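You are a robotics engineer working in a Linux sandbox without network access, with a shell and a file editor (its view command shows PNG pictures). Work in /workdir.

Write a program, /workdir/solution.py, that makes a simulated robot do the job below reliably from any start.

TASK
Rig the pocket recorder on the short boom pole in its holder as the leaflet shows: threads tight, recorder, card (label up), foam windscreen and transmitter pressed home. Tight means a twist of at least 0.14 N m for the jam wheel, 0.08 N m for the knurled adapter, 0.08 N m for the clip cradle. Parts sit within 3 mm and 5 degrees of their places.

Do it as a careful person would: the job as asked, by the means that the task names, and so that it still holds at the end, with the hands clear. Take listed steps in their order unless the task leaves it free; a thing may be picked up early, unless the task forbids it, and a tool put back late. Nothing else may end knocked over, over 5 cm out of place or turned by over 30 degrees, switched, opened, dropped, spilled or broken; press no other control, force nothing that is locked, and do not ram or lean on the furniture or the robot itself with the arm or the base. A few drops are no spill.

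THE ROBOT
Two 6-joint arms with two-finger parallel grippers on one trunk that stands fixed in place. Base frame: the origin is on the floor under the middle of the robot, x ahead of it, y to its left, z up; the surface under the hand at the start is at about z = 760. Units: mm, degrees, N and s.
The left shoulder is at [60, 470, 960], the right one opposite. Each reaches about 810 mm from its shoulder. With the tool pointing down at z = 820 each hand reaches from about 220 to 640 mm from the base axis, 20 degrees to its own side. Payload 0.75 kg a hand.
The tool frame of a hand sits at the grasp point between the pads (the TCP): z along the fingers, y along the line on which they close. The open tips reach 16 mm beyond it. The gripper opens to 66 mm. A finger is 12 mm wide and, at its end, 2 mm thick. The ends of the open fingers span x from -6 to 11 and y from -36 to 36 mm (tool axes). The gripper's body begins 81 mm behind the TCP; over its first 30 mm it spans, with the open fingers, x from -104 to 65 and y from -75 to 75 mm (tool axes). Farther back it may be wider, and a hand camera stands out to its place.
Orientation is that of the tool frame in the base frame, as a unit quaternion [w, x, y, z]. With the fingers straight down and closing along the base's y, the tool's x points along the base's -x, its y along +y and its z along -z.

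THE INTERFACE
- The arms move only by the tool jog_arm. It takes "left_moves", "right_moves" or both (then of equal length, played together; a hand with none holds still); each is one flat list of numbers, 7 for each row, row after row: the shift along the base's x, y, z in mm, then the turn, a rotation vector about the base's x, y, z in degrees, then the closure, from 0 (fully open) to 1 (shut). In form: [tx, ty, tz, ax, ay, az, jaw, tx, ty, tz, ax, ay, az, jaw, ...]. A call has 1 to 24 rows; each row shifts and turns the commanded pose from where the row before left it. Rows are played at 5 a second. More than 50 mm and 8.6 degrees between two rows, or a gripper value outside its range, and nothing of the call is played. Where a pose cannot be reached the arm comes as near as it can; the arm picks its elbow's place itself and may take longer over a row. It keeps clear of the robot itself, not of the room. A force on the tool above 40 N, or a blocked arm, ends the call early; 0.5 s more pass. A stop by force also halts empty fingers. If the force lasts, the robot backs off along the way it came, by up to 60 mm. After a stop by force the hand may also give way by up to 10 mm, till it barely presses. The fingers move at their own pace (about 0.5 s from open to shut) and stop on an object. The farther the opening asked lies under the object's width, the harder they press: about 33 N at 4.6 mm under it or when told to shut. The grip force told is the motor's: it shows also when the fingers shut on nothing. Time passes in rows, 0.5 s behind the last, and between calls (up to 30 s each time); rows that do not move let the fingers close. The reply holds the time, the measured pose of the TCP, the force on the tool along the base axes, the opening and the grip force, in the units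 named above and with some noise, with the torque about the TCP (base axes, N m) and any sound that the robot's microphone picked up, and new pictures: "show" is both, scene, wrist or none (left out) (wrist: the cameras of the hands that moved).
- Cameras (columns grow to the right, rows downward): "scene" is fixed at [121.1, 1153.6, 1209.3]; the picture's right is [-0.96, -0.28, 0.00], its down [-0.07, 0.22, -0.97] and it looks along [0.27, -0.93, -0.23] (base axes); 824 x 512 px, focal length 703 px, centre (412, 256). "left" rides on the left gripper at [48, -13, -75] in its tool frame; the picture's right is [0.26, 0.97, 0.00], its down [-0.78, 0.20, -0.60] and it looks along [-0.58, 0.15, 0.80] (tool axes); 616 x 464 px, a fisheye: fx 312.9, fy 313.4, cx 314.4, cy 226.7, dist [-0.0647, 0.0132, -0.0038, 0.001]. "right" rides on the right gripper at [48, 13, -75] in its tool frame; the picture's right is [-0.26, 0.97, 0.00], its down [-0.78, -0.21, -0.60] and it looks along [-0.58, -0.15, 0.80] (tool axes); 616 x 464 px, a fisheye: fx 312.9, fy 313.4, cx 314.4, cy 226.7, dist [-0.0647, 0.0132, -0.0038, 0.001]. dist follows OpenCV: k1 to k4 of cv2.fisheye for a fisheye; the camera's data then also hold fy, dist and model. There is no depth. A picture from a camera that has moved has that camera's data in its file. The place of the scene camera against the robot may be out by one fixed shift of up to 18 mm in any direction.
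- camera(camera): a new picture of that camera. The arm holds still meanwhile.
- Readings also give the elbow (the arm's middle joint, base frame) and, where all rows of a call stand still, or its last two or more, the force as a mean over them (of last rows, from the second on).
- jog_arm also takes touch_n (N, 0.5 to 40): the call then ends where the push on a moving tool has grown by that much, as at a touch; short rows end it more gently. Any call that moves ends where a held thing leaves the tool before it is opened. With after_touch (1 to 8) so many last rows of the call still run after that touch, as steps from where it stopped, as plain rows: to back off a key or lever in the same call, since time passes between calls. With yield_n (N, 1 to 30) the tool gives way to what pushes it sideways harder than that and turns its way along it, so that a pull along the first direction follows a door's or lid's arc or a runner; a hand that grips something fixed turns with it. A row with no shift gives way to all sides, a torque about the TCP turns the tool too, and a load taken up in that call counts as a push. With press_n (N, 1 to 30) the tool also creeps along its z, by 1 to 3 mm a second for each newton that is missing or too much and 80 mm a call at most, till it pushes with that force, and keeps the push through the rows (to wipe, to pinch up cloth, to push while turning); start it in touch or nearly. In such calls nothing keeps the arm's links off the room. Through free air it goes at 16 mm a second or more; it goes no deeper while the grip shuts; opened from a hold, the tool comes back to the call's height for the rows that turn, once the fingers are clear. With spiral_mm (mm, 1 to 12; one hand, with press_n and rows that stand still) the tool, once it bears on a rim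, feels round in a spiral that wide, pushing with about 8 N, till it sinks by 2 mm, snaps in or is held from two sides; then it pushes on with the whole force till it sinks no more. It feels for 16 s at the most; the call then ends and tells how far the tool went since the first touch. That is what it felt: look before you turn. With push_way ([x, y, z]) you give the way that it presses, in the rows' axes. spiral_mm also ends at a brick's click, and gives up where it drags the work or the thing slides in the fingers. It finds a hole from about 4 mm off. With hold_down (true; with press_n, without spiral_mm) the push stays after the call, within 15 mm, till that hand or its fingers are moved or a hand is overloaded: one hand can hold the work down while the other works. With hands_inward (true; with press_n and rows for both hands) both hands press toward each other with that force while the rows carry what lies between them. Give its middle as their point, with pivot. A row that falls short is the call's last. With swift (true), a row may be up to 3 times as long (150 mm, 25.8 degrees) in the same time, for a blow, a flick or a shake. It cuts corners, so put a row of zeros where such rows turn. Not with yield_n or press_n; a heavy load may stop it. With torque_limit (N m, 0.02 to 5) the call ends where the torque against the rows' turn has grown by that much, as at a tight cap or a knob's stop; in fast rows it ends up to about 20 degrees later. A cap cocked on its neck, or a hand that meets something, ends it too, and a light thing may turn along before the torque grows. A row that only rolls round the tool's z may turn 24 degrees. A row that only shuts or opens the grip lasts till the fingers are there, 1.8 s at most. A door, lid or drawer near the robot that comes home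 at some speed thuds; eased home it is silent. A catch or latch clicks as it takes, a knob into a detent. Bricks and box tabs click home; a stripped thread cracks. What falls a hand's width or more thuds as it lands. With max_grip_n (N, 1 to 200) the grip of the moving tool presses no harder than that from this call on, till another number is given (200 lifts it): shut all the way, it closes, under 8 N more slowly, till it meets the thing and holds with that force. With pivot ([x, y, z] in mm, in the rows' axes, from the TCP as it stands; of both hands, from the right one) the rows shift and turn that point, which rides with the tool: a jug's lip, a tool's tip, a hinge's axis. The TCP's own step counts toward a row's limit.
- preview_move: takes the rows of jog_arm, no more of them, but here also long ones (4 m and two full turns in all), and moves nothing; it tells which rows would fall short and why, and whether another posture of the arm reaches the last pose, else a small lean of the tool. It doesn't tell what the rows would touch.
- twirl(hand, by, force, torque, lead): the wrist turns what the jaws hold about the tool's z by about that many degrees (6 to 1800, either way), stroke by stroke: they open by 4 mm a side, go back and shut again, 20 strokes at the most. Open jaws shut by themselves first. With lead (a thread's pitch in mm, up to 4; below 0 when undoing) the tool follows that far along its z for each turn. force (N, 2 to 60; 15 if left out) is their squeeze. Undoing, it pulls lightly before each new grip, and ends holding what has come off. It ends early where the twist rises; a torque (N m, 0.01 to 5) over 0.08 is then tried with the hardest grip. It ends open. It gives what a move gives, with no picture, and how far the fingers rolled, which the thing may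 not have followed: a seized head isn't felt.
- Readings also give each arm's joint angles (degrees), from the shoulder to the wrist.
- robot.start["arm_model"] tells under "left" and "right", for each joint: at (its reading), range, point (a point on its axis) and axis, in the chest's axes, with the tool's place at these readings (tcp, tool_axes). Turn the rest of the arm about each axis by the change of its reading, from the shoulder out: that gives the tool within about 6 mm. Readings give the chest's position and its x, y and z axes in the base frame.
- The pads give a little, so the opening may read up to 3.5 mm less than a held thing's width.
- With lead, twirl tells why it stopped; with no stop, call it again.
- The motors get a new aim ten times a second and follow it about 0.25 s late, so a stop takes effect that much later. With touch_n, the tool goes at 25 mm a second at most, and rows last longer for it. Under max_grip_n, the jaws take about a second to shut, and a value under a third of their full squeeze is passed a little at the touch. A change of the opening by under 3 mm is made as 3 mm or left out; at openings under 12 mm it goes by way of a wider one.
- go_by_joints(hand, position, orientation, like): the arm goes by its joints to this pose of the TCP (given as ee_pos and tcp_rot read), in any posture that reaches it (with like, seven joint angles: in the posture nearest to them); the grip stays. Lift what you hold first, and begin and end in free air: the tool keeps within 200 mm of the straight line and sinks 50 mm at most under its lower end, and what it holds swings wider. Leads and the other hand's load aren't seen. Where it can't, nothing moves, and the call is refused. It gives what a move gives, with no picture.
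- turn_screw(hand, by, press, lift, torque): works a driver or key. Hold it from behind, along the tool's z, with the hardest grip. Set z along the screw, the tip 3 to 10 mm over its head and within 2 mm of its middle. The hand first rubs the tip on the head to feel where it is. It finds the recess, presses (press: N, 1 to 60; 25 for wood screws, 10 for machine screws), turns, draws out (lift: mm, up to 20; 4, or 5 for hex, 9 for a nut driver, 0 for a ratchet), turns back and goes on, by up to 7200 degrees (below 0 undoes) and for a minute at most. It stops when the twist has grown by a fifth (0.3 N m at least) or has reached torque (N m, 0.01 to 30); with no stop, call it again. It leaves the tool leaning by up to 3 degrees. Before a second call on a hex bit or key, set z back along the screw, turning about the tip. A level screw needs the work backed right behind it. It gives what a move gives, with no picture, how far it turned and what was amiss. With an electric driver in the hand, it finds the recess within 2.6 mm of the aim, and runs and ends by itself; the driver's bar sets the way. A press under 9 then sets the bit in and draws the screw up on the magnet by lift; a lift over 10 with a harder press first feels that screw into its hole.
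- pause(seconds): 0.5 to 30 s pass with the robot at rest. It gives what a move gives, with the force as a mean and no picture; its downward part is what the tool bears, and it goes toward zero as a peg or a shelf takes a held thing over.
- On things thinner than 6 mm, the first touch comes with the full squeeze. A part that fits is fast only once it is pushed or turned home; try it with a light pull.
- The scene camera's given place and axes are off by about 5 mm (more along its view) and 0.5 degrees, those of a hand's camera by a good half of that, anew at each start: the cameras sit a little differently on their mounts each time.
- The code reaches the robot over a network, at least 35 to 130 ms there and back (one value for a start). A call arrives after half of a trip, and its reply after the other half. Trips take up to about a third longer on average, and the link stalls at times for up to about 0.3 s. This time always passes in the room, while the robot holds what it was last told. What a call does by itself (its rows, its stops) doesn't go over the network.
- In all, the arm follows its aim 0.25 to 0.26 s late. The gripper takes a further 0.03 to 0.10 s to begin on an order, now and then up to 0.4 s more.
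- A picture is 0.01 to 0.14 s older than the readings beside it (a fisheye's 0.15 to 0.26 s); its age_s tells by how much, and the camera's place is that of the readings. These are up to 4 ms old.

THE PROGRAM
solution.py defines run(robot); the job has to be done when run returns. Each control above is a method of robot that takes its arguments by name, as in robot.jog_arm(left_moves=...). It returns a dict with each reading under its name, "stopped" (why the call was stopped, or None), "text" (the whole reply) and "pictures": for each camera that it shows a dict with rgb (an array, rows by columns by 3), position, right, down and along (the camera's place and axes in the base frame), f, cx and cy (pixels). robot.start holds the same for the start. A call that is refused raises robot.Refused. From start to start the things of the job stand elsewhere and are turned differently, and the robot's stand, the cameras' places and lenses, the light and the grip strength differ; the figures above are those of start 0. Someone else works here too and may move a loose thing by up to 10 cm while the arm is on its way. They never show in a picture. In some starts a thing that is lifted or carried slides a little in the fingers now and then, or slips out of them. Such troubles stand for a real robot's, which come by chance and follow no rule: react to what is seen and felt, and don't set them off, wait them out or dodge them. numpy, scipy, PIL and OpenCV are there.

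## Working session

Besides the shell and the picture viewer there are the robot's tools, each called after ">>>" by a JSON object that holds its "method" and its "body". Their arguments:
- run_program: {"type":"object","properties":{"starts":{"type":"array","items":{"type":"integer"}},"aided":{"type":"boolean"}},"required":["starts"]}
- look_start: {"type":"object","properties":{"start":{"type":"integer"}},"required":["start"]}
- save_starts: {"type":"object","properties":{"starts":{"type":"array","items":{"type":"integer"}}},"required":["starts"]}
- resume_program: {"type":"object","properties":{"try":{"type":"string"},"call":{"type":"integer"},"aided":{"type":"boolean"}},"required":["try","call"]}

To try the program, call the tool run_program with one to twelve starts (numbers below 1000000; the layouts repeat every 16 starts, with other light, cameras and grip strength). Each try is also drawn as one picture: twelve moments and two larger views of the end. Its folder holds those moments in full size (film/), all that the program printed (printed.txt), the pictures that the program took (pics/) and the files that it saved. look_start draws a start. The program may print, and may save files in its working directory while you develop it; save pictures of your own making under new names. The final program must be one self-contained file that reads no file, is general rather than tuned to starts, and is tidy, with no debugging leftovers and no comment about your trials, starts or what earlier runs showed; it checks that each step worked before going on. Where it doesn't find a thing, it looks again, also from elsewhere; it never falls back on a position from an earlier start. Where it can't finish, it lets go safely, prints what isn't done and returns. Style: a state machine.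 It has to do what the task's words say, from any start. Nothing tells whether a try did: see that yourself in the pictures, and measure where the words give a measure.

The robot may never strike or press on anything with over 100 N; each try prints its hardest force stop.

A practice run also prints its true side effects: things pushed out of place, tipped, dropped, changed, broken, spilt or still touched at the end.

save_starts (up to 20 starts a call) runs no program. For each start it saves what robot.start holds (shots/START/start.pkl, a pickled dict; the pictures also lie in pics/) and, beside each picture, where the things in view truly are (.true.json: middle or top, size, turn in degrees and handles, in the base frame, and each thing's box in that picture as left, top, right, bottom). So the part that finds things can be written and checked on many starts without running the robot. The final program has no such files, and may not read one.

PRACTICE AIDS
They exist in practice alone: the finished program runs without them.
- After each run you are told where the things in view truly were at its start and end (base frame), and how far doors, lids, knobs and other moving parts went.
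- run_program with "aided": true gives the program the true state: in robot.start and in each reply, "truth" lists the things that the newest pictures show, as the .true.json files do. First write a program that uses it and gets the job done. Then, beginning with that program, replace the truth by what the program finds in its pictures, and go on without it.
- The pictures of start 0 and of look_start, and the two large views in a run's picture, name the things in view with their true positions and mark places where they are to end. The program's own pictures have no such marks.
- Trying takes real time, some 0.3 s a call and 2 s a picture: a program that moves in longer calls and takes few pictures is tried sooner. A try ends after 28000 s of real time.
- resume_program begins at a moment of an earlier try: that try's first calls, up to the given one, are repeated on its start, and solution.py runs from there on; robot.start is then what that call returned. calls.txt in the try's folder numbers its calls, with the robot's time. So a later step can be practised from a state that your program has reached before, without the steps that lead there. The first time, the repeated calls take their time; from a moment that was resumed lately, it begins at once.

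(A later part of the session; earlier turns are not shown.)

```bash
cd /workdir; cat src/40_* src/45_* src/48_*
```

```text
# ----------------------------------------------------------------------------------------------------------------------
# Shapes of the parts, as convex pieces and flat marks
# ----------------------------------------------------------------------------------------------------------------------
def corners(x, y, z):
    return np.array([(a, b, c) for a in x for b in y for c in z], float)


def rounded(x, y, z, radius):
    """Points on a box with rounded edges."""
    ways = unit(corners((0, 1, 2.4), (0, 1, 2.4), (0, 1, 2.4))[1:])
    low, high = np.array([x, y, z], float).T
    signs = corners((-1, 1), (-1, 1), (-1, 1))
    centres = (low + high) / 2 + signs * ((high - low) / 2 - radius)
    return np.unique((centres[:, None] + radius * signs[:, None] * ways).reshape(-1, 3).round(3), axis=0)


def ring(radius, centre, axis=2, count=32):
    angle = np.linspace(0, 2 * np.pi, count, endpoint=False)
    circle = np.stack([np.cos(angle), np.sin(angle), 0 * angle], axis=1)
    return radius * np.roll(circle, (axis + 1) % 3, axis=1) + centre


def lathe(*profile):
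    """Points of a body of revolution about z, from (radius, height) pairs."""
    return np.vstack([ring(radius, (0, 0, height)) for radius, height in profile])


class Piece:
    """A convex solid, or with `facing` a flat mark that shows from one side. `tint` names its colour, if it has one."""

    def __init__(self, points, tint, facing=None):
        self.points, self.tint, self.facing = np.asarray(points, float), tint, facing
        self.centre = self.points.mean(axis=0)
        if facing is None:
            hull = ConvexHull(self.points)
            self.points = self.points[hull.vertices]
            self.planes = np.unique(hull.equations.round(4), axis=0)

    def outline(self, eye):
        """The corners of the outline as seen from a point, counter-clockwise."""
        view = unit(self.centre - eye)
        if self.facing is not None and view @ self.facing > -0.2:
            return self.points[:0]
        side = unit(np.cross(view, EX if abs(view[0]) < 0.8 else EY))
        local = (self.points - eye) @ np.column_stack([side, np.cross(view, side), view])
        spots = local[:, :2] / np.maximum(local[:, 2:], 1.0)
        return self.points[cv2.convexHull((1000 * spots).astype(np.float32), returnPoints=False)[:, 0]]

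    def covers(self, eye, points, margin):
        """Which points lie within or behind this solid, grown by a margin."""
        start = self.planes[:, :3] @ eye + self.planes[:, 3] - margin
        rate = (points - eye) @ self.planes[:, :3].T
        with np.errstate(divide="ignore", invalid="ignore"):
            crossing = -start / rate
        enter = np.where(rate < 0, crossing, 0.0).max(axis=1)
        leave = np.where(rate > 0, crossing, 1.0).min(axis=1)
        return enter < np.minimum(leave, 1.0)


def moved(pieces, frame):
    return [Piece(apply(frame, piece.points), piece.tint, None if piece.facing is None else frame[:3, :3] @ piece.facing)
            for piece in pieces]


def mirrored(points):
    points = np.array(points, float)
    return np.vstack([points, points * (-1, 1, 1)])


def slab(outline, low, high):
    return np.array([(x, y, z) for x, y in outline for z in (low, high)], float)


WHEEL_HEIGHT, ADAPTER_BODY, ADAPTER_HEIGHT = 9.2, 16.8, 23.6
STUD_SHOULDER, STUD_TOP = 85.7, 101.2
CRADLE_FLOOR = 19.5
SLOT = np.array([26.0, 23.4, 16.1])
JACK = np.array([0.0, -55.1, 18.2])
PORT_MARKS = {"card": [Piece(SLOT + corners((0.1,), (-13.5, 13.5), (-2.3, 2.3)), "dark", EX)],
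              "transmitter": [Piece(ring(2.2, JACK - 0.1 * EY, axis=1), "dark", -EY)]}

SHAPES = {
    # Origin on the board, below the stud.
    "stud": [Piece(lathe((4.8, STUD_SHOULDER), (4.8, STUD_TOP)), "any"),
             Piece(lathe((8.5, 56.4), (8.5, STUD_SHOULDER - 0.7), (7.8, STUD_SHOULDER)), "any"),
             Piece(ring(4.7, (0, 0, STUD_TOP)), "any", EZ),
             Piece(rounded((-10.5, 10.5), (-13.7, 13.7), (28.4, 56.4), 3.5), "dark")],
    "holder": [Piece(corners((-54.5, 54.5), (-54, 310), (0, 8)), "dark"),
               Piece(np.vstack([ring(16, (0, y, 42.5), axis=1) for y in (225, 375)]), "dark"),
               Piece(np.vstack([ring(12, (0, y, 42.5), axis=1) for y in (-13, 225)]), "dark"),
               Piece(lathe((8.5, 8), (8.5, STUD_TOP)), "any")],
    # Origin in the middle of the lower face.
    "wheel": [Piece(lathe((22.9, 0), (23.95, 1), (23.95, WHEEL_HEIGHT - 1), (22.9, WHEEL_HEIGHT)), "red"),
              Piece(ring(4.9, (0, 0, WHEEL_HEIGHT)), "any", EZ), Piece(ring(4.9, (0, 0, 0)), "any", -EZ)],
    # Origin in the mouth of the bore, z toward the screw.
    "adapter": [Piece(lathe((8.5, 0), (9.1, 0.6), (9.1, ADAPTER_BODY - 0.6), (8.5, ADAPTER_BODY)), "brass"),
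                Piece(lathe((3.0, ADAPTER_BODY), (3.0, ADAPTER_HEIGHT)), "steel"),
                Piece(ring(4.8, (0, 0, 0)), "dark", -EZ), Piece(ring(8.9, (0, 0, ADAPTER_BODY)), "brass", EZ)],
    # Origin in the mouth of the threaded boss, y toward the nose.
    "cradle": [Piece(mirrored(slab([(29.2, -49.6), (29.2, -16), (16.5, 42), (15.2, 44.3), (12.3, 45.5)],
                                   CRADLE_FLOOR - 3.5, CRADLE_FLOOR)), "dark"),
               Piece(corners((27.2, 29.2), (-49.6, -16), (CRADLE_FLOOR - 3.5, 38.5)), "dark"),
               Piece(corners((-27.2, -29.2), (-49.6, -16), (CRADLE_FLOOR - 3.5, 38.5)), "dark"),
               Piece(corners((-29.2, 29.2), (-49.6, -47.4), (CRADLE_FLOOR - 3.5, CRADLE_FLOOR + 4)), "dark"),
               Piece(lathe((10, 0), (10, CRADLE_FLOOR - 3)), "dark")],
    # Origin in the middle of the underside, y toward the microphones.
    "recorder": [Piece(rounded((-26, 26), (-55.1, 55.1), (0, 30.2), 3.9), "pale"),
                 Piece(corners((-19.5, 19.5), (55, 59.5), (4, 26)), "dark"),
                 Piece(corners((-19, 19), (59.5, 80), (5, 25)), None),
                 Piece(corners((-20.9, 20.9), (13.6, 41.3), (30.4,)), "dark", EZ),
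                 Piece(corners((-18.3, 18.3), (16.2, 38.8), (30.5,)), "bright", EZ),
                 Piece(ring(6.5, (0, -3.75, 30.5)), "red", EZ)]
    + [Piece(ring(4.1, (x, -21.85, 30.5)), "dark", EZ) for x in (-14.05, 0, 14.05)]
    + PORT_MARKS["card"] + PORT_MARKS["transmitter"],
    # Origin in the middle of the leading edge, which goes in along -z; the label faces +y.
    "card": [Piece(corners((-12, 12), (-1.05, 1.05), (0, 32)), "brass")],
    # Origin in the middle of the mouth, which goes on along -z.
    "foam": [Piece(np.maximum(rounded((-29.2, 29.2), (-21.3, 21.3), (-3, 46.5), 12), (-99, -99, 0)), "pale"),
             Piece(corners((-20.5, 20.5), (-12, 12), (-0.1,)), "dark", -EZ)],
    # Origin at the tip of the plug, which goes in along -z.
    "transmitter": [Piece(rounded((-10, 10), (-8.1, 8.1), (13.8, 53.9), 2.3), "blue"),
                    Piece(lathe((0.8, 0), (1.6, 1.5), (1.6, 13.8)), "steel")],
}
WIDTHS = {"wheel": 47.0, "adapter": 18.0, "cradle": 58.4, "recorder": 52.0, "card": 2.1, "foam": 58.0,
          "transmitter": 20.0}
FINGER = [np.array([(-0.8, 0, 14.8), (8.8, 0, 14.8), (-0.8, 1.8, 14.8), (8.8, 1.8, 14.8), (-27.2, 7.5, -57.6),
                    (21, 5, -37), (19.2, 25, -37), (-27.2, 26, -57.6)]),
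          np.vstack([ring(8.3, (19.6, y, -49.8), axis=1, count=12) for y in (5.7, 26.5)]),
          corners((-27, 24), (6, 30), (-56, -81))]


def held_pieces(name, gap):
    """Seen from the hand, foam is squashed, the card's face glares and the adapter's knurled side gives no edge."""
    if name == "card":
        return [Piece(SHAPES[name][0].points, "glossy brass")]
    if name == "foam":
        return moved(SHAPES[name], np.diag([min(1.0, (gap + 1.4) / WIDTHS[name]), 1.0, 1.0, 1.0]))
    if name == "adapter":
        return [Piece(SHAPES[name][0].points, None)] + SHAPES[name][1:]
    return SHAPES[name]


def finger_pieces(gap):
    return [Piece((points + (0, gap / 2, 0)) * (1, side, 1), "dark") for points in FINGER for side in (-1, 1)]
# ----------------------------------------------------------------------------------------------------------------------
# Fitting shapes to pictures
# ----------------------------------------------------------------------------------------------------------------------
def step_up(value, low, high):
    return np.clip((value - low) / (high - low), 0.0, 1.0)


def tint_share(colour, tint):
    """How well colours (scaled so that the board has its usual green) match a tint, from 0 to 1."""
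    red, green, blue = np.moveaxis(np.log(colour + 4.0), -1, 0)
    grey = (1 - step_up(green - np.maximum(red, blue), 0.07, 0.16)) * (1 - step_up(np.abs(red - blue), 0.25, 0.45))
    if tint == "red":
        return step_up(red - green, 0.15, 0.4) * step_up(blue - green, -0.5, -0.25)
    if tint == "brass":
        return step_up(green - blue, 0.33, 0.6) * step_up(green - red, -0.45, -0.3)
    if tint == "glossy brass":
        return np.maximum(tint_share(colour, "brass"), step_up(np.minimum(red, green), 5.2, 5.4))
    if tint == "blue":
        return step_up(blue - red, 0.25, 0.5) * step_up(blue - green, 0.0, 0.15)
    if tint == "pale":
        return 0.3 * step_up(green, 3.2, 3.8) + 0.7 * grey * step_up(green, 3.6, 4.2)
    if tint == "steel":
        return 0.3 + 0.7 * grey
    if tint == "dark":
        return np.maximum(1 - step_up(green, 4.0, 5.0), 0.6 * grey * (1 - step_up(green, 5.0, 5.3)))
    if tint == "bright":
        return step_up(green, 4.0, 5.0)
    return np.ones_like(red)


def dense(polygon, eye, spacing):
    """Points along a closed polygon, so many radians apart as seen from a point, and the directions there."""
    sides, sights = np.roll(polygon, -1, axis=0) - polygon, unit(polygon - eye)
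    lengths = norm(np.roll(sights, -1, axis=0) - sights) + 1e-9
    ends = np.cumsum(lengths)
    places = np.arange(max(8, int(ends[-1] / spacing))) + 0.5
    places *= ends[-1] / len(places)
    index = np.searchsorted(ends, places)
    return polygon[index] + sides[index] * (1.0 - (ends[index] - places) / lengths[index])[:, None], unit(sides[index])


def paint(picture, pieces, frame, grow=0):
    """Mask of the pixels that solid pieces cover."""
    mask = np.zeros(picture.hidden.shape, np.uint8)
    eye = apply(inverse(frame), picture.frame[:3, 3])
    for piece in pieces:
        if piece.facing is None:
            outline = piece.outline(eye)
            sides = np.roll(outline, -1, axis=0) - outline
            points = (outline[:, None] + sides[:, None] * np.linspace(0, 1, 6, endpoint=False)[:, None]).reshape(-1, 3)
            cv2.fillPoly(mask, [picture.pixels(apply(frame, points)).round().astype(np.int32)], 1)
    return cv2.dilate(mask, np.ones((2 * grow + 1, 2 * grow + 1), np.uint8))


class Edges:
    """The visible outline of a shape in one picture, and the edges that the picture shows near it."""

    def __init__(self, picture, pieces, frame, reach, covers=()):
        eye = apply(inverse(frame), picture.frame[:3, 3])
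        points, ways, owners = [np.zeros((0, 3))], [np.zeros((0, 3))], [np.zeros(0, int)]
        for index, piece in enumerate(pieces):
            outline = piece.outline(eye)
            if len(outline) < 3 or piece.tint is None:
                continue
            spots, along = dense(outline, eye, 2.5 / picture.focal[0])
            free = np.ones(len(spots), bool)
            for other in pieces:
                if other is not piece and other.facing is None:
                    free &= ~other.covers(eye, spots, -0.3)
            points.append(spots[free])
            ways.append(along[free])
            owners.append(np.full(free.sum(), index))
        points, ways, owners = np.vstack(points), np.vstack(ways), np.concatenate(owners)
        self.whole = len(points)
        self.picture, self.count = picture, 0
        if not self.whole:
            return
        world = apply(frame, points)
        pixels = picture.pixels(world)
        free = picture.shows(pixels) & (world[:, 2] > -0.5)
        for others, place in covers:
            back = inverse(place)
            for other in others:
                if other.facing is None:
                    free &= ~other.covers(apply(back, picture.frame[:3, 3]), apply(back, world), 0.5)
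        self.points, self.owners, self.pixels = points[free], owners[free], pixels[free]
        self.count = int(free.sum())
        if not self.count:
            return
        tangent = unit(picture.pixels(apply(frame, self.points + 0.1 * ways[free])) - self.pixels)
        self.normals = np.stack([tangent[:, 1], -tangent[:, 0]], axis=1)
        self.search(pieces, tangent, reach)

    def search(self, pieces, tangent, reach):
        steps = np.arange(-reach - 2.0, reach + 2.01, 0.5)
        line = self.pixels[:, None] + steps[:, None] * self.normals[:, None]
        colour = sum(self.picture.sample(self.picture.soft, line + k * tangent[:, None]) for k in (-1, 0, 1)) / 3
        share = np.ones(colour.shape[:2])
        plain = np.zeros(self.count, bool)
        for index in np.unique(self.owners):
            mine = self.owners == index
            share[mine] = tint_share(colour[mine], pieces[index].tint)
            plain[mine] = pieces[index].tint == "any"
        level = np.sqrt(colour)
        change = norm(level[:, 5:-3] - level[:, 3:-5])
        inside, outside = share[:, :-8], share[:, 8:]
        fitting = np.where(plain[:, None], 1.0, inside * (1.0 - 0.75 * outside))
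        peak = np.zeros(change.shape, bool)
        peak[:, 1:-1] = (change[:, 1:-1] >= change[:, :-2]) & (change[:, 1:-1] > change[:, 2:])
        strength = peak * np.minimum(np.sqrt(change / 1.2), 1.3) * step_up(change, 0.1, 0.3) * fitting
        strength *= self.picture.sample(self.picture.hidden, line[:, 4:-4], cv2.INTER_NEAREST) == 0
        best = np.clip((strength * np.exp(-(steps[4:-4] / reach) ** 2)).argmax(axis=1), 1, change.shape[1] - 2)
        rows = np.arange(self.count)
        before, here, after = (change[rows, best + k] for k in (-1, 0, 1))
        self.offset = steps[4:-4][best] + 0.25 * np.clip((before - after) / (before - 2 * here + after - 1e-6), -1, 1)
        self.strength = np.minimum(strength[rows, best], 1.0)

    def slopes(self, frame):
        """Pixels that each point moves outward for a shift (mm) or turn (degrees) in the shape's own axes."""
        moves = np.concatenate([np.broadcast_to(np.eye(3), (self.count, 3, 3)),
                                np.radians(np.cross(np.eye(3), self.points[:, None]))], axis=1)
        pixels = self.picture.pixels(apply(frame, self.points[:, None] + 0.05 * moves))
        return ((pixels - self.pixels[:, None]) * self.normals[:, None]).sum(axis=2) / 0.05


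class Fit:
    """A shape's pose from one or more pictures. `spread` is the 6 x 6 covariance of the guess in the shape's axes."""

    def __init__(self, pictures, pieces, guess, spread, reaches=(10, 7, 5, 3, 2, 2), covers=()):
        self.frame, self.spread, self.quality, self.seen = guess, spread, 0.0, 0.0
        prior = np.linalg.inv(spread)
        for reach in reaches:
            views = [Edges(picture, pieces, self.frame, reach, covers) for picture in pictures]
            views = [view for view in views if view.count >= 8]
            if not views:
                self.quality = self.seen = 0.0
                return
            slope = np.vstack([view.slopes(self.frame) for view in views])
            offset = np.concatenate([view.offset for view in views])
            strength = np.concatenate([view.strength for view in views])
            away, step = step_to(guess, self.frame), np.zeros(6)
            for scale in (0.8 * reach, 0.5 * reach, 0.35 * reach, 0.35 * reach):
                weight = strength / (1 + ((offset - slope @ step) / scale) ** 2) ** 2 / (0.35 * reach + 0.3) ** 2
                information = (slope * weight[:, None]).T @ slope + prior
                step = np.linalg.solve(information, (slope * weight[:, None]).T @ offset - prior @ away)
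            self.frame, self.spread = nudged(self.frame, step), np.linalg.inv(information)
            self.quality = float(np.mean(np.minimum(2 * strength, 1.0) * np.exp(-(offset - slope @ step) ** 2)))
            self.seen = max(view.count / view.whole for view in views)
            self.count = len(offset)


def loose(shift, turning):
    """Covariance from spreads along and about a shape's axes."""
    return np.diag(np.r_[np.broadcast_to(shift, 3), np.broadcast_to(turning, 3)].astype(float) ** 2)


def loose_in_world(frame, shift, turning):
    """The same from spreads along and about the board's axes."""
    both = np.kron(np.eye(2), frame[:3, :3])
    return both.T @ loose(shift, turning) @ both
# ----------------------------------------------------------------------------------------------------------------------
# Finding the parts that lie about
# ----------------------------------------------------------------------------------------------------------------------
TABLE_LEVEL, CARD_STAND = -11.0, 2.2
TAIL_DOWN = about(0, -20.5)[:, 2]
UPS = {"holder": [EZ], "wheel": [EZ], "adapter": [EY, EZ], "cradle": [TAIL_DOWN, EZ], "recorder": [EZ],
       "card": [EZ], "foam": [EY], "transmitter": [EY]}
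CELL = 4.0
MAP = np.stack(np.meshgrid(np.arange(-152.0, 156.0, CELL), np.arange(-540.0, 540.0, CELL), indexing="ij"), axis=-1)


FRONTS = {"card": (np.array([0.0, 1.05, 21.0]), EY), "foam": (np.zeros(3), -EZ)}


def shows_front(name, picture, frame):
    """Whether the card shows white print, or the foam a mouth that is darker than its lip, on the expected side."""
    def colours(*spans):
        return picture.sample(picture.soft, picture.pixels(apply(frame, FRONTS[name][0] + corners(*spans))))

    if name == "card":
        face = colours(np.arange(-8, 9), (0,), np.arange(-7, 7))
        note('front', np.mean(face[:, 2] > 0.55 * face[:, 1]))
        return np.mean(face[:, 2] > 0.55 * face[:, 1]) > 0.1
    mouth, lip = (np.median(colours(np.arange(-14, 15, 2), rows, (0,))) for rows in (np.arange(-2, 10), (-14, -15, -16)))
    note('front', mouth, lip)
    return mouth < 0.8 * lip


def solid_points(name):
    return np.vstack([piece.points for piece in SHAPES[name] if piece.facing is None])


def middle_of(name):
    points = solid_points(name)
    return (points.min(axis=0) + points.max(axis=0)) / 2


def resting(name, up, places, yaws):
    """Frames of a part that lies with one of its directions up and its middle over given places."""
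    axis = np.cross(up, EZ)
    rotation = turn((unit(axis) if norm(axis) > 1e-6 else EX) * math.degrees(math.acos(np.clip(up[2], -1.0, 1.0))))
    middle = rotation @ middle_of(name)
    lying = pose((-middle[0], -middle[1], -(solid_points(name) @ rotation[2]).min()), rotation)
    places = np.asarray(places, float)
    level = np.where((np.abs(places) < BOARD_HALF + 5).all(axis=-1), 0.0, TABLE_LEVEL)
    if name == "card" and up[2] > 0.9:
        level = level + CARD_STAND
    return pose(np.concatenate([places, level[..., None]], axis=-1), about(2, yaws)) @ lying


def squared_up(name, frame):
    """The frame of a round part that lies on its side, rolled so that its y points up."""
    if name != "adapter" or abs(frame[2, 2]) > 0.7:
        return frame
    side = unit(np.cross(EZ, frame[:3, 2]))
    return pose(frame[:3, 3], np.column_stack([side, np.cross(frame[:3, 2], side), frame[:3, 2]]))


def inner_points(name, count=70):
    """Points spread through the pieces that have a part's main colour."""
    points = solid_points(name)
    cloud = np.random.default_rng(0).uniform(points.min(axis=0), points.max(axis=0), (60 * count, 3))
    inside = [(cloud @ piece.planes[:, :3].T + piece.planes[:, 3] < 0).all(axis=1)
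              for piece in SHAPES[name] if piece.facing is None and piece.tint in (None, SHAPES[name][0].tint)]
    return cloud[np.any(inside, axis=0)][:count]


class Evidence:
    """How much the pictures agree that there is something of a given colour at a point."""

    def __init__(self, pictures, likeness, covers):
        self.pictures, self.layers = pictures, []
        for picture in pictures:
            known = picture.hidden.copy()
            for pieces, frame in covers:
                known |= paint(picture, pieces, frame, 3)
            self.layers.append(np.dstack([likeness(picture.soft), 1.0 - known]).astype(np.float32))

    def weighed(self, points):
        total, weights = np.zeros(points.shape[:-1]), np.zeros(points.shape[:-1])
        for picture, layer in zip(self.pictures, self.layers):
            pixels = picture.pixels(points)
            share, free = np.moveaxis(picture.sample(layer, pixels), -1, 0)
            sight = picture.frame[:3, 3] - points
            weight = free * picture.shows(pixels) * np.maximum(unit(sight)[..., 2] - 0.25, 0.0) * (250.0 / norm(sight)) ** 2
            total, weights = total + share * weight, weights + weight
        return total, weights

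    def at(self, points):
        total, weights = self.weighed(points)
        return total / (weights + 0.05)

    def level(self, height):
        return self.at(np.dstack([MAP, np.full(MAP.shape[:2], height)])).astype(np.float32)


def main_colour(name):
    tint = SHAPES[name][0].tint
    if tint == "pale":
        return lambda colour: np.maximum(tint_share(colour, tint) - 0.3, 0.0) / 0.7
    if tint == "dark":
        return lambda colour: tint_share(colour, tint) * ~(is_green(colour) | is_wood(colour))
    return lambda colour: tint_share(colour, tint)


def best_views(pictures, point, count):
    """The pictures that show a point largest."""
    shown = [picture for picture in pictures if picture.shows(picture.pixels([point]))[0]]
    return sorted(shown, key=lambda picture: norm(picture.frame[:3, 3] - point))[:count]


def lying_spread(frame, shift=5.0, yaw=10.0):
    return loose_in_world(frame, (shift, shift, 1.0), (1.5, 1.5, yaw))


def search(name, pictures, covers, near=None, radius=1e3):
    """The best fit of a part to the blobs of its colour; its `merit` is over 0.3 or so for the real thing."""
    evidence, inner = Evidence(pictures, main_colour(name), covers), inner_points(name)
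    lying = apply(resting(name, UPS[name][0], (0.0, 0.0), 0.0), inner)
    size = np.sqrt(np.prod(np.ptp(lying[:, :2], axis=0) + 4.0)) / CELL
    chart = evidence.level(lying[:, 2].mean())
    chart = cv2.GaussianBlur(chart, (0, 0), 0.25 * size) - 0.7 * cv2.GaussianBlur(chart, (0, 0), 0.9 * size)
    if near is not None:
        chart[norm(MAP - near[:2]) > radius] = 0.0
    steps = np.linspace(-1.0, 1.0, 5) * (2.0 + 0.6 * size)
    offsets, yaws = corners(steps, steps, (0,))[:, :2], np.arange(0.0, 360.0, 360.0 if name == "wheel" else 15.0)
    fits = []
    for _ in range(4):
        cell = np.unravel_index(chart.argmax(), chart.shape)
        if chart[cell] < 0.08 or (fits and max(fit.merit for fit in fits) > 0.55):
            break
        chart[norm(MAP - MAP[cell]) < 0.8 * size * CELL + 8.0] = 0.0
        views = best_views(pictures, np.r_[MAP[cell], lying[:, 2].mean()], 4)
        for up in UPS[name]:
            frames = resting(name, up, (MAP[cell] + offsets)[None], yaws[:, None])
            scores = evidence.at(apply(frames.reshape(-1, 4, 4), inner)).mean(axis=1).reshape(frames.shape[:2])
            tops = scores.max(axis=1)
            for _ in range(4):
                index = tops.argmax()
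                if tops[index] < max(0.25, 0.8 * scores.max()):
                    break
                tops[np.abs(wrap(yaws - yaws[index])) < 50.0] = 0.0
                guess = frames[index, scores[index].argmax()]
                fit = Fit(views, SHAPES[name], guess, lying_spread(guess, 6.0, 15.0), (14, 10, 7, 5, 3, 2, 2), covers)
                fit.merit = fit.quality * min(1.0, 1.5 * evidence.at(apply(fit.frame, inner)).mean(), 2.5 * fit.seen)
                fits.append(fit)
    return max(fits, key=lambda fit: fit.merit, default=None)


def find_holder(pictures):
    """The holder lies along the board: match its footprint, then fit the stud."""
    chart = Evidence(pictures, main_colour("holder"), ()).level(8.0)
    plate = SHAPES["holder"][0]
    size = (np.ptp(plate.points, axis=0)[:2] / CELL).round().astype(int) | 1
    sums = [cv2.boxFilter(chart, -1, (int(size[1] + rim), int(size[0] + rim)), normalize=False) for rim in (0, 8)]
    score = (2.5 * sums[0] - 1.5 * sums[1]) * (np.abs(MAP) < BOARD_HALF).all(axis=2)
    guess = pose(np.r_[MAP[np.unravel_index(score.argmax(), score.shape)] - plate.centre[:2], 0.0])
    return Fit(pictures, SHAPES["holder"], guess, loose((6, 6, 0.3), (0.2, 0.2, 1.0)), (14, 10, 7, 5, 3, 2))


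def find_blocks(pictures, covers):
    """Boxes round the wooden blocks that stand on the board."""
    chart = Evidence(pictures, lambda c: 1.0 * (c[..., 0] > c[..., 1]) * (c[..., 1] > 1.12 * c[..., 2]), covers).level(8.0)
    solid = (chart > 0.6) & (np.abs(MAP) < BOARD_HALF - 14).all(axis=2)
    count, labels = cv2.connectedComponents(solid.astype(np.uint8))
    spots = [MAP[labels == label] for label in range(1, count)]
    return boxes_at(np.eye(4), [np.c_[np.r_[cells.min(axis=0) - 2, 0], np.r_[cells.max(axis=0) + 2, 16]]
                                for cells in spots if len(cells) > 5])
```

```bash
cd /workdir; cat src/50_* src/60_* src/70_*
```

```text
# ----------------------------------------------------------------------------------------------------------------------
# What the arms must keep clear of
# ----------------------------------------------------------------------------------------------------------------------
BOUNDS = {"wheel": [((-24, 24), (-10, 10), (0, 9.5)), ((-10, 10), (-24, 24), (0, 9.5)), ((-19, 19), (-19, 19), (0, 9.5))],
          "adapter": [((-9, 9), (-9, 9), (0, 24))],
          "cradle": [((-29.5, 29.5), (-50, -16), (16, 39)), ((-26, 26), (-16, 15), (0, 20)),
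                     ((-20, 20), (15, 46), (16, 20))],
          "recorder": [((-26, 26), (-55, 55), (0, 31)), ((-21, 21), (55, 82), (3, 27))],
          "card": [((-12, 12), (-1, 1), (0, 32))],
          "foam": [((-29, 29), (-21, 21), (0, 47))],
          "transmitter": [((-10, 10), (-8, 8), (14, 54)), ((-2, 2), (-2, 2), (0, 14))],
          "holder": [((-55, 55), (-54, 310), (0, 8.5)), ((-17, 17), (-14, 120), (0, 59)), ((-22, 22), (120, 376), (0, 62))],
          "stud": [((-8.5, 8.5), (-8.5, 8.5), (50, STUD_SHOULDER)), ((-5, 5), (-5, 5), (50, STUD_TOP))]}


def boxes_at(frame, spans):
    """Boxes as (frame of the middle, half sizes)."""
    return [(frame @ pose(np.mean(span, axis=1)), np.ptp(span, axis=1) / 2.0) for span in spans]


def surroundings(board):
    """Table, the things behind the board with the leaning leaflet, and the robot's own stand."""
    return (boxes_at(np.eye(4), [((-2000, 2000), (-2000, 2000), (-200, 0)), ((142, 900), (-2000, 2000), (0, 108))])
            + boxes_at(pose((150, 0, 0), about(1, 18)), [((0, 400), (30, 600), (0, 290))])
            + boxes_at(pose(-board), [((-300, 190), (-700, 700), (0, 790)), ((-60, 170), (-580, -360), (0, 900)),
                                      ((-60, 170), (360, 580), (0, 900))]))


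def hand_balls(gap):
    """Balls (x, y, z, radius) in the tool frame that enclose fingers, body and cameras."""
    half = gap / 2
    fingers = [(0.3, half + 1, 14.5, 1.2), (7.7, half + 1, 14.5, 1.2), (-1, half + 3, 7, 2.7), (8, half + 3, 7, 2.7),
               (-2, half + 5, -1, 4.2), (8, half + 5, -1, 4.2), (-5, half + 8, -14, 6.5), (9, half + 8, -14, 6.5),
               (-10, half + 13, -32, 10), (10, half + 13, -32, 10), (-16, half + 17, -56, 13), (17, half + 16, -52, 13),
               (0, 58, -98, 22), (0, 25, -98, 24), (48, 12, -86, 19)]
    body = [(45, 0, -112, 24), (-82, 0, -104, 25), (-85, 0, -130, 30), (-45, 0, -115, 30), (0, 0, -140, 42),
            (0, 0, -200, 45)]
    return np.array(fingers + [(x, -y, z, r) for x, y, z, r in fingers] + body)


def load_balls(name, seat):
    """Small balls along the edges of a held part, in the tool frame."""
    points = np.vstack([corners(*((low, (low + high) / 2, high) for low, high in span)) for span in BOUNDS[name]])
    return np.c_[apply(seat, points), np.zeros(len(points))]


def clearance(points, radii, boxes):
    """Least gap between sets of balls (... x n x 3) and boxes."""
    least = np.full(points.shape[:-2], 1e3)
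    for frame, half in boxes:
        beyond = np.abs((points - frame[:3, 3]) @ frame[:3, :3]) - half
        gap = norm(np.maximum(beyond, 0.0)) + np.minimum(beyond.max(axis=-1), 0.0) - radii
        least = np.minimum(least, gap.min(axis=-1))
    return least


def room_for(frames, balls, boxes):
    return clearance(apply(frames, balls[:, :3]), balls[:, 3], boxes)
# ----------------------------------------------------------------------------------------------------------------------
# Moving about over the board, and looking at it
# ----------------------------------------------------------------------------------------------------------------------
SIGHT = unit([-0.25, 0.0, 0.97])


def tool_turns(azimuth, lean, spin):
    """Tool orientations that point down, leaned toward an azimuth; without spin the camera is on the near side."""
    return about(2, azimuth) @ about(1, 180.0 - np.asarray(lean, float)) @ about(2, spin)


def spaced(waypoints, kinematics, step):
    """Postures along straight joint moves, no more than `step` mm apart at the tool."""
    path = []
    for first, second in zip(waypoints, waypoints[1:]):
        probe = kinematics.forward(first + np.linspace(0, 1, 9)[:, None] * (second - first))
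        moves = small_steps(probe[:-1], probe[1:])
        length = 8 * max(norm(moves[:, :3]).max(), 5.6 * norm(moves[:, 3:]).max(), 0.45 * np.abs(second - first).max())
        count = int(length / step) + 1
        path += list(first + np.arange(1, count + 1)[:, None] / count * (second - first))


class Bench:
    """The board with what is known to lie on it, and the two hands. One hand works while the other is parked."""

    def __init__(self, robot):
        self.board = find_board(robot.start)
        self.hands = {side: Hand(robot, side, self.board) for side in ("right", "left")}
        self.parts, self.holds = {}, {}
        self.fixtures = boxes_at(np.eye(4), [((-150, 150), (-450, 450), (0, 40)), ((20, 150), (-80, 420), (0, 105))])
        self.random = np.random.default_rng(0)
        self.out = {"right", "left"}

    def boxes(self, *without):
        boxes = surroundings(self.board) + self.fixtures
        for name, frame in self.parts.items():
            if name not in without:
                boxes = boxes + boxes_at(frame, BOUNDS[name])
        return boxes

    def balls(self, hand, jaw=None):
        balls = hand_balls(max(hand.gap, jaw or 0.0))
        return np.vstack([balls, load_balls(hand.load, hand.seat)]) if hand.load else balls

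    def route(self, hand, goal, jaw=None):
        """Waypoints to a posture: straight if there is room, else the shortest detour overhead that is found."""
        calibration, balls, boxes = hand.calibration, self.balls(hand, jaw), self.boxes()
        ends = calibration.modelled(np.array([hand.q, goal]), calibration.terms)
        tight = room_for(ends, balls, boxes)

        def spare(waypoints):
            frames = calibration.modelled(spaced(waypoints, hand.kinematics, 12.0), calibration.terms)
            away = norm(frames[:, None, :3, 3] - ends[:, :3, 3])
            return (room_for(frames, balls, boxes) - np.minimum(28.0, (0.8 * tight - 1.0 + 0.2 * away).min(axis=1))).min()

        def lifted(index, height):
            shift = height * np.r_[self.random.normal((-0.3, 0.0), 0.35), 1.0]
            q = calibration.joints(shifted(ends[index], shift))
            return np.clip(q, *(hand.kinematics.limits + (5.0, -5.0)).T)

        options = [[hand.q, goal]]
        for height in np.repeat((25.0, 50.0, 80.0, 120.0, 170.0), 4):
            first, second = lifted(0, height), lifted(1, height)
            options += [[hand.q, first, goal], [hand.q, second, goal], [hand.q, first, second, goal]]
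        best = (-1e3, None)
        for waypoints in options:
            if len(waypoints) > 2 and (np.ptp(np.array(waypoints)[:, 3::2], axis=0)
                                       > np.abs(goal - hand.q)[3::2] + 90.0).any():
                continue
            if len(waypoints) == 2 or hand.kinematics.slack(np.array(waypoints[1:-1])).min() > -5.0:
                best = max(best, (spare(waypoints), waypoints), key=lambda option: option[0])
                if best[0] >= 0.0:
                    break
        if best[0] < -8.0:
            raise Trouble("no free way")
        return best[1]

    def travel(self, hand, goal, jaw=None):
        """Go to a posture through free air, with the other hand out of the way."""
        for side in self.out - {hand.side}:
            self.park(self.hands[side])
        self.out = {hand.side}
        self.go(hand, goal, jaw)

    def go(self, hand, goal, jaw=None):
        path = spaced(self.route(hand, goal, jaw), hand.kinematics, 40.0)
        before = np.vstack([hand.q, path])[-2]
        if not hand.follow(np.vstack([path[:-1], before + np.array([[0.6], [0.9], [1.0]]) * (goal - before)]), jaw):
            raise Trouble("the %s arm was stopped: %s" % (hand.side, hand.stopped))

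    def park(self, hand):
        outward = 1.0 if hand.side == "left" else -1.0
        self.go(hand, hand.kinematics.backward(pose((330.0, 560.0 * outward, 1030.0), tool_turns(0.0, 0.0, 0.0))))

    def viewpoint(self, hand, target, distance, elevation=60.0, unlike=(), toward=None, without=()):
        """A posture that shows a point between the fingers, seen from about that elevation or along `toward`."""
        count = 1500
        turns = tool_turns(self.random.uniform(-180, 180, count), 85.0 * np.sqrt(self.random.uniform(0, 1, count)),
                           self.random.uniform(-180, 180, count))
        sights = turns @ SIGHT
        eyes = target - distance * sights
        frames = pose(eyes - turns @ hand.calibration.mount[:3, 3], turns)
        q = hand.calibration.joints(frames)
        if toward is None:
            cost = np.abs(np.degrees(np.arcsin(-sights[:, 2])) - elevation)
        else:
            cost = np.degrees(np.arccos(np.clip(sights @ unit(toward), -1.0, 1.0)))
        cost = cost + 0.08 * np.abs(q - hand.q).max(axis=1) + 0.04 * np.abs(q[:, 3::2]).max(axis=1)
        for eye in unlike:
            cost += np.maximum(0.0, 40.0 - np.degrees(np.arccos(np.clip(sights @ unit(target - eye), -1.0, 1.0))))
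        good = np.flatnonzero((hand.kinematics.slack(q) > 4.0) & (q[:, 4] > 20.0))
        good = good[room_for(frames[good], self.balls(hand), self.boxes()) > 22.0]
        if not len(good):
            return None, 1e3
        lines = target - sights[good, None] * np.linspace(15.0, distance, 20)[:, None]
        cost[good] += 60.0 * (clearance(lines, 0.0, self.boxes(*without)) < 2.0)
        best = good[np.argmin(cost[good])]
        return q[best], cost[best]

    def view(self, target, distance, hand=None, cells=0, **wishes):
        """A picture of a point, by the given hand or else by the one that is better placed."""
        choices = []
        for other in [hand] if hand else self.hands.values():
            q, cost = self.viewpoint(other, np.asarray(target, float), distance, **wishes)
            choices.append((cost + 15.0 * (other.side not in self.out), other, q))
        _, hand, q = min(choices, key=lambda choice: choice[0])
        if q is None:
            raise Trouble("no place to look from")
        self.travel(hand, q)
        return hand.look(cells)

    def anchor(self, hand):
        """Tie an arm to the board with a picture of the board's corner on its side."""
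        end = 1.0 if hand.side == "left" else -1.0
        for x, y, distance in ((-60, 340, 270), (-90, 360, 240), (0, 330, 300), (-100, 300, 270), (40, 360, 250)):
            picture = self.view((x, y * end, 0.0), distance, hand, cells=4, elevation=80.0)
            if picture.located:
                hand.find_fingers(picture)
                return picture
        raise Trouble("the board's grid was not recognised")

    def survey(self):
        """Pictures of the whole board from both hands."""
        pictures = []
        for side, end in (("left", 1.0), ("right", -1.0)):
            hand = self.hands[side]
            if not hand.calibration.sightings:
                pictures.append(self.anchor(hand))
            middle = np.clip(-self.board[1], -100.0, 100.0)
            for x, share in ((30, 0.0), (-50, 0.25), (0, 0.5), (-50, 0.75), (10, 1.0)):
                y = 370.0 * end + share * (middle - 370.0 * end)
                pictures.append(self.view((x, y, 0.0), 260.0, hand, elevation=68.0,
                                          unlike=[picture.frame[:3, 3] for picture in pictures[-1:]]))
                if pictures[-1].located and len(hand.calibration.seats) < 4:
                    hand.find_fingers(pictures[-1])
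        return [picture for picture in pictures if picture.located]

    def covers(self, *without):
        return [(SHAPES[name], frame) for name, frame in self.parts.items() if name not in without]

    def take_stock(self):
        """Find the holder, the parts and the wooden blocks."""
        pictures = self.survey()
        holder = find_holder(pictures)
        note('holder', holder.frame[:3, 3], round(holder.quality, 2), len(pictures))
        if holder.quality < 0.2:
            raise Trouble("the pole's holder was not found")
        self.parts = {"holder": holder.frame, "stud": flat(*holder.frame[:2, 3], 0.0, 0.0)}
        for name in ("wheel", "transmitter", "cradle", "recorder", "foam", "adapter", "card"):
            fit = search(name, pictures, self.covers())
            note('stock', name, fit and (fit.frame[:3, 3], round(fit.merit, 2)))
            if fit and fit.merit > 0.3:
                self.parts[name] = fit.frame
        self.fixtures = find_blocks(pictures, self.covers())

    def views(self, target, distance, count=2, earlier=(), **wishes):
        """Pictures of a point from different sides."""
        pictures = list(earlier)
        for _ in range(count):
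            pictures.append(self.view(target, distance, unlike=[picture.frame[:3, 3] for picture in pictures], **wishes))
        return pictures

    def find(self, name):
        """Look for a loose part: where it was last, then round that place, then all over the board."""
        def found(pictures, near=None, radius=1e3):
            fit = search(name, pictures, self.covers(name), near, radius)
            note('find', name, radius, fit and (fit.frame[:3, 3], round(yaw_of(fit.frame)), round(tilt_of(fit.frame)), round(fit.merit, 2)))
            if fit and fit.merit > 0.3:
                self.parts[name] = squared_up(name, fit.frame)
            return fit and fit.merit > 0.3

        for _ in range(3):
            if name in self.parts:
                spot = apply(self.parts[name], middle_of(name))
                pictures = self.views(spot, 175.0, without=(name,))
                if found(pictures, spot, 35.0):
                    return self.find_front(name)
                if found(self.views(spot, 290.0, 3, pictures, elevation=70.0, without=(name,)), spot, 200.0):
                    continue
                del self.parts[name]
            found(self.survey())
        raise Trouble("the %s was not found" % name)

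    def find_front(self, name):
        """The outlines of foam and card do not tell where the mouth and the label are: look at one side for them."""
        if name not in FRONTS:
            return
        spot, facing = FRONTS[name]
        for _ in range(4):
            frame = self.parts[name]
            picture = self.view(apply(frame, spot), 150.0, toward=-frame[:3, :3] @ facing - 0.8 * EZ, without=(name,))
            fit = Fit([picture], SHAPES[name][:1], frame, lying_spread(frame, 1.5, 3.0), covers=self.covers(name))
            if shows_front(name, picture, fit.frame):
                return
            self.parts[name] = swung(frame, apply(frame, middle_of(name)), 180.0 * frame[:3, :3] @ np.cross(facing, EX))
        raise Trouble("the front of the %s was not seen" % name)
# ----------------------------------------------------------------------------------------------------------------------
# Taking parts, and setting them down where another grip is needed
# ----------------------------------------------------------------------------------------------------------------------
PAD, TIP = 4.0, 15.5
SQUEEZES = {"foam": 15.0}


def pinches(point, turns, bite):
    """Tool frames with the pads at a point and the finger tips `bite` mm beyond it."""
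    pad = np.stack(np.broadcast_arrays(PAD, 0.0, TIP - np.asarray(bite, float)), axis=-1)
    return pose(point - (turns @ pad[..., None])[..., 0], turns)


def ring_grips(turns, low, high):
    """Grips round an upright cylinder between two heights, with the finger tips just over the lower one."""
    upright, sideways = np.abs(turns[..., 2, 2]), np.abs(turns[..., 2, 0])
    height = np.minimum(high - 2.0, low + 1.2 + 5.0 * upright + 5.0 * sideways)
    bite = np.maximum((height - low - 1.2 - 5.0 * sideways) / upright, 1.5)
    return pinches(np.multiply.outer(height, EZ), turns, bite)


def grips(name):
    """The ways to hold a part, as tool frames in the part's axes, and how much each is worse than the best."""
    def family(azimuths, leans):
        azimuth, lean, spin = corners(azimuths, leans, (0.0, 180.0)).T
        return tool_turns(azimuth, lean, spin), np.abs(lean)

    if name == "wheel":
        turns, lean = family(np.arange(0, 360, 15), np.arange(0, 50, 8))
        return ring_grips(turns, 0.0, WHEEL_HEIGHT), lean / 45.0
    if name == "adapter":
        turns, lean = map(np.concatenate, zip(family(np.arange(0, 360, 30), (0, 10, 20, 30, 40)),
                                              family((-90, 90), np.r_[44:60:3, 60:140:10])))
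        return pinches(9.0 * EZ, turns, 6.0), np.maximum(lean / 60.0, (lean - 45.0) / 8.0)
    if name == "cradle":
        turns, lean = family((90, -90), np.arange(0, 62, 4))
        return pinches((0.0, -24.0, 28.0), turns, 5.0), lean / 45.0
    if name == "recorder":
        turns, lean = family((90, -90), np.arange(0, 56, 4))
        return pinches((0.0, 8.0, 16.0), turns, 8.0), lean / 45.0
    if name == "card":
        turns, lean = family((0, 180), np.arange(0, 50, 4))
        return pinches((0.0, 0.0, 28.0), turns, 3.0), lean / 40.0
    turns, lean = family((-90, 90), np.arange(36, 140, 4))
    if name == "foam":
        return pinches((0.0, 0.0, 27.0), turns, 7.0), np.abs(lean - 75.0) / 60.0
    return pinches((0.0, 0.0, 36.0), turns, 3.0), np.abs(lean - 70.0) / 60.0


def jaw_for(name):
    return min(OPEN, WIDTHS[name] + 16.0)


class Handler(Bench):
    def ease(self, hand, tools, jaw, boxes):
        """How comfortably a hand passes through rows of tool frames (... x steps x 4 x 4): -inf if it cannot."""
        q = hand.calibration.joints(tools)
        slack = hand.kinematics.slack(q).min(axis=-1)
        good = (slack > 3.0) & (np.abs(np.diff(q, axis=-2)).max(axis=(-1, -2)) < 60.0)
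        ease = np.full(slack.shape, -np.inf)
        if good.any():
            balls = hand_balls(jaw)
            balls[:, 3] += np.clip((TIP - balls[:, 2] - 10.0) / 12.0, 0.0, 6.0)
            room = room_for(tools[good], balls, boxes[1:]).min(axis=-1) - 1.5
            floor = room_for(tools[good], balls, boxes[:1]).min(axis=-1)
            elbow, wrist = q[good][..., 2].min(axis=-1) - hand.kinematics.crank, q[good][..., 4].min(axis=-1)
            ease[good] = np.where((room > 0.0) & (floor > 0.0), np.minimum(slack[good] / 12.0, 1.5) + np.minimum(room / 6.0, 1.0)
                                  + np.minimum(wrist / 40.0, 0.7) - np.maximum(0.0, 45.0 - elbow) / 15.0, -np.inf)
        return ease

    def ease_of_taking(self, hand, name, frames, tools):
        """The same for taking a part from places (or leaving it there) by each of several grips."""
        at = frames[..., None, :, :] @ tools
        steps = np.stack([at @ pose((0.0, 0.0, -50.0)), at, shifted(at, (0.0, 0.0, 35.0))], axis=-3)
        ease = self.ease(hand, steps, jaw_for(name), self.boxes(name))
        return np.where(np.abs(at[..., 2, 1]) < 0.1, ease - (1.0 + at[..., 2, 2]), -np.inf)

    def free_places(self, name, count):
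        """Frames in which a part could rest on the open board."""
        reach = norm(solid_points(name) - middle_of(name)).max()
        places = self.random.uniform(-1.0, 1.0, (3000, 2)) * (BOARD_HALF - 0.7 * reach - 10.0)
        room = clearance(np.c_[places, np.full(len(places), 6.0)][:, None], 0.0, self.boxes(name)[1:])
        places = places[room > reach + 14.0][:count]
        ups = [up for up in UPS[name][:1 + (name == "adapter")]]
        return np.array([resting(name, ups[index % len(ups)], place, self.random.uniform(-180.0, 180.0))
                         for index, place in enumerate(places)])

    def plan(self, name, ways, without=()):
        """How to get a part along one of several ways (frames x steps): (hand, grip, way, None) if one grip will do,
        else (hand, grip, None, place) to set it down first."""
        tools, cost = grips(name)
        boxes = self.boxes(name, *without)
        at_goal, taking, best = {}, {}, (-np.inf, None)
        for side, hand in self.hands.items():
            at_goal[side] = self.ease(hand, ways[None] @ tools[:, None, None], WIDTHS[name] + 8.0, boxes) - cost[:, None]
            taking[side] = self.ease_of_taking(hand, name, self.parts[name], tools)
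            total = at_goal[side] + taking[side][:, None]
            grip, way = np.unravel_index(total.argmax(), total.shape)
            if total[grip, way] > best[0]:
                best = (total[grip, way], (hand, tools[grip], ways[way], None))
        if best[0] > 3.5:
            return best[1]
        places = self.free_places(name, 260)
        onward, central = np.full(len(places), -np.inf), np.zeros(len(places))
        for side, hand in self.hands.items():
            useful = np.argsort(-at_goal[side].max(axis=1))[:min(60, np.isfinite(at_goal[side].max(axis=1)).sum())]
            if len(useful):
                ease = self.ease_of_taking(hand, name, places, tools[useful]) + at_goal[side].max(axis=1)[useful]
                onward = np.maximum(onward, ease.max(axis=1))
        if np.isfinite(onward).any():
            central = -0.01 * norm(places[:, :3, 3] - places[onward.argmax(), :3, 3])
        for side, hand in self.hands.items():
            useful = np.argsort(-taking[side])[:min(60, np.isfinite(taking[side]).sum())]
            if len(useful):
                ease = self.ease_of_taking(hand, name, places, tools[useful]) + taking[side][useful]
                total = np.where(np.isfinite(onward), onward - 1.8, central - 20.0)[:, None] + 0.25 * (ease - 6.0)
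                place, grip = np.unravel_index(total.argmax(), total.shape)
                if total[place, grip] > best[0]:
                    best = (total[place, grip], (hand, tools[useful[grip]], None, places[place]))
        if best[1] is None:
            raise Trouble("no grip reaches the " + name)
        return best[1]

    def refit(self, name, pictures, shift=3.0, yaw=6.0):
        """Correct the place of a lying part from new pictures. False if it is not there."""
        guess = self.parts[name]
        fit = Fit(pictures, SHAPES[name], guess, lying_spread(guess, shift, yaw), (14, 10, 7, 5, 3, 2, 2), self.covers(name))
        note('refit', name, step_to(guess, fit.frame), round(fit.quality, 2), round(fit.seen, 2))
        if fit.quality < 0.35 or fit.seen < 0.3:
            return False
        self.parts[name] = squared_up(name, fit.frame)
        return True

    def inspect(self, hand):
        """Look how the load sits in the fingers; a large change is believed only if it fits clearly better."""
        picture = hand.look()
        pieces, guess = held_pieces(hand.load, hand.gap), picture.tool @ hand.seat
        fit = Fit([picture], pieces, guess, loose_in_world(hand.seat, (1.0, 0.4, 1.0), (0.7, 2.0, 0.7)), (5, 3, 2, 2))
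        wide = max((Fit([picture], pieces, picture.tool @ shifted(hand.seat, shift),
                        loose_in_world(hand.seat, (3.0, 0.6, 3.0), (1.5, 6.0, 1.5)), (16, 10, 7, 5, 3, 2, 2))
                    for shift in 4.0 * np.array([0 * EX, EX, -EX, EZ, -EZ])), key=lambda fit: fit.quality)
        note('   tight/wide', round(fit.quality, 2), round(wide.quality, 2), step_to(fit.frame, wide.frame))
        if wide.quality > fit.quality + 0.07:
            fit = wide
        note('inspect', hand.load, step_to(hand.seat, inverse(picture.tool) @ fit.frame), round(fit.quality, 2), round(fit.seen, 2), np.sqrt(np.diag(fit.spread)), hand.gap)
        if fit.quality > 0.25:
            hand.seat = inverse(picture.tool) @ fit.frame
        return picture

    def take(self, hand, name, grip):
        """Close the fingers on a part where a last picture shows it."""
        self.travel(hand, hand.calibration.joints(self.parts[name] @ grip @ pose((0.0, 0.0, -50.0))), OPEN)
        if not self.refit(name, [hand.look()]):
            raise Trouble("the %s is no longer where it was" % name)
        goal, pad = self.parts[name] @ grip, np.array([PAD, 0.0, TIP - 5.0])
        near = goal @ pose((0.0, 0.0, -22.0))
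        hand.slide(near, jaw=jaw_for(name))
        hand.settle(near, pad, goal[:3, 1], across=3.0, along=1.2)
        hand.slide(goal, 5.0)
        hand.settle(goal, pad, EZ, across=1.6, along=1.0)
        note('take', name, hand.miss(goal, pad), hand.force)
        if norm(hand.miss(goal, pad)[:3]) > 5.0:
            raise Trouble("the fingers did not get round the " + name)
        hand.grip(0.0, SQUEEZES.get(name, 200.0))
        if not hand.holds(name):
            raise Trouble("the fingers missed the " + name)
        hand.load, hand.seat = name, inverse(hand.tool) @ self.parts.pop(name)
        hand.seat[1, 3] = inverse(grip)[1, 3]
        self.holds[name] = hand, grip

    def release(self, hand, back=45.0):
        name = hand.load
        hand.relax()
        self.parts[name], hand.load = squared_up(name, hand.tool @ hand.seat), None
        hand.grip(min(OPEN, hand.gap + 12.0))
        self.withdraw(hand, back)

    def withdraw(self, hand, back=45.0):
        """Draw the open fingers back along themselves, or as near to that as the wrist allows."""
        tool = hand.tool
        paths = [hand.line(shifted(tool, length * unit(rise * EZ - tool[:3, 2])))
                 for length in (back, 0.6 * back) for rise in (0.0, 0.6, 2.0)]
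        slacks = np.array([hand.kinematics.slack(path).min() for path in paths])
        hand.follow(paths[np.argmax(np.minimum(slacks, 0.0))])

    def set_down(self, hand, place):
        self.travel(hand, hand.calibration.joints(shifted(place, (0.0, 0.0, 25.0)) @ inverse(hand.seat)))
        self.inspect(hand)
        hand.slide(shifted(place, (0.0, 0.0, -0.8)) @ inverse(hand.seat), 4.0, free=False)
        self.release(hand)

    def fetch(self, name, ways, without=()):
        """Get a part into a hand that can take it along one of the ways. Gives that hand and way."""
        hand = self.holds[name][0] if name in self.holds else None
        if hand and hand.load == name:
            ease = self.ease(hand, ways @ inverse(hand.seat), WIDTHS[name] + 8.0, self.boxes(name, *without))
            return hand, ways[ease.argmax()]
        for _ in range(5):
            self.find(name)
            hand, grip, way, place = self.plan(name, ways, without)
            note('plan', name, hand.side, 'grip', grip[:3, 2], grip[:3, 0], 'relay' if way is None else 'direct', None if place is None else (place[:3, 3], round(yaw_of(place)), round(tilt_of(place))))
            self.take(hand, name, grip)
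            hand.slide(shifted(hand.tool, (0.0, 0.0, 35.0)), 7.0)
            self.inspect(hand)
            if way is not None:
                return hand, way
            self.set_down(hand, place)
        raise Trouble("found no good grip on the " + name)

    def let_go(self, keep):
        """After trouble: set down what is held, unless it is to be kept, and bring the open hand into free air."""
        for side in list(self.out):
            hand = self.hands[side]
            try:
                if hand.load and hand.holds(hand.load):
                    if keep:
                        continue
                    self.put_away(hand)
            except Trouble as trouble:
                print("while setting down: %s" % trouble)
            if hand.load:
                self.parts[hand.load], hand.load = resting(hand.load, UPS[hand.load][0], hand.part[:2, 3], 0.0), None
            try:
                hand.relax()
                hand.grip(min(OPEN, hand.gap + 12.0))
                self.withdraw(hand)
                hand.grip(OPEN)
            except Trouble as trouble:
                print("while letting go: %s" % trouble)

    def clear_hands(self):
        for side in list(self.out):
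            try:
                self.park(self.hands[side])
            except Trouble:
                self.withdraw(self.hands[side], 60.0)

    def put_away(self, hand):
        name = hand.load
        places = self.free_places(name, 400)
        ease = self.ease_of_taking(hand, name, places, inverse(hand.seat)[None])[:, 0]
        self.set_down(hand, places[np.argmax(ease - 0.004 * norm(places[:, :3, 3] - hand.part[:3, 3]))])
```

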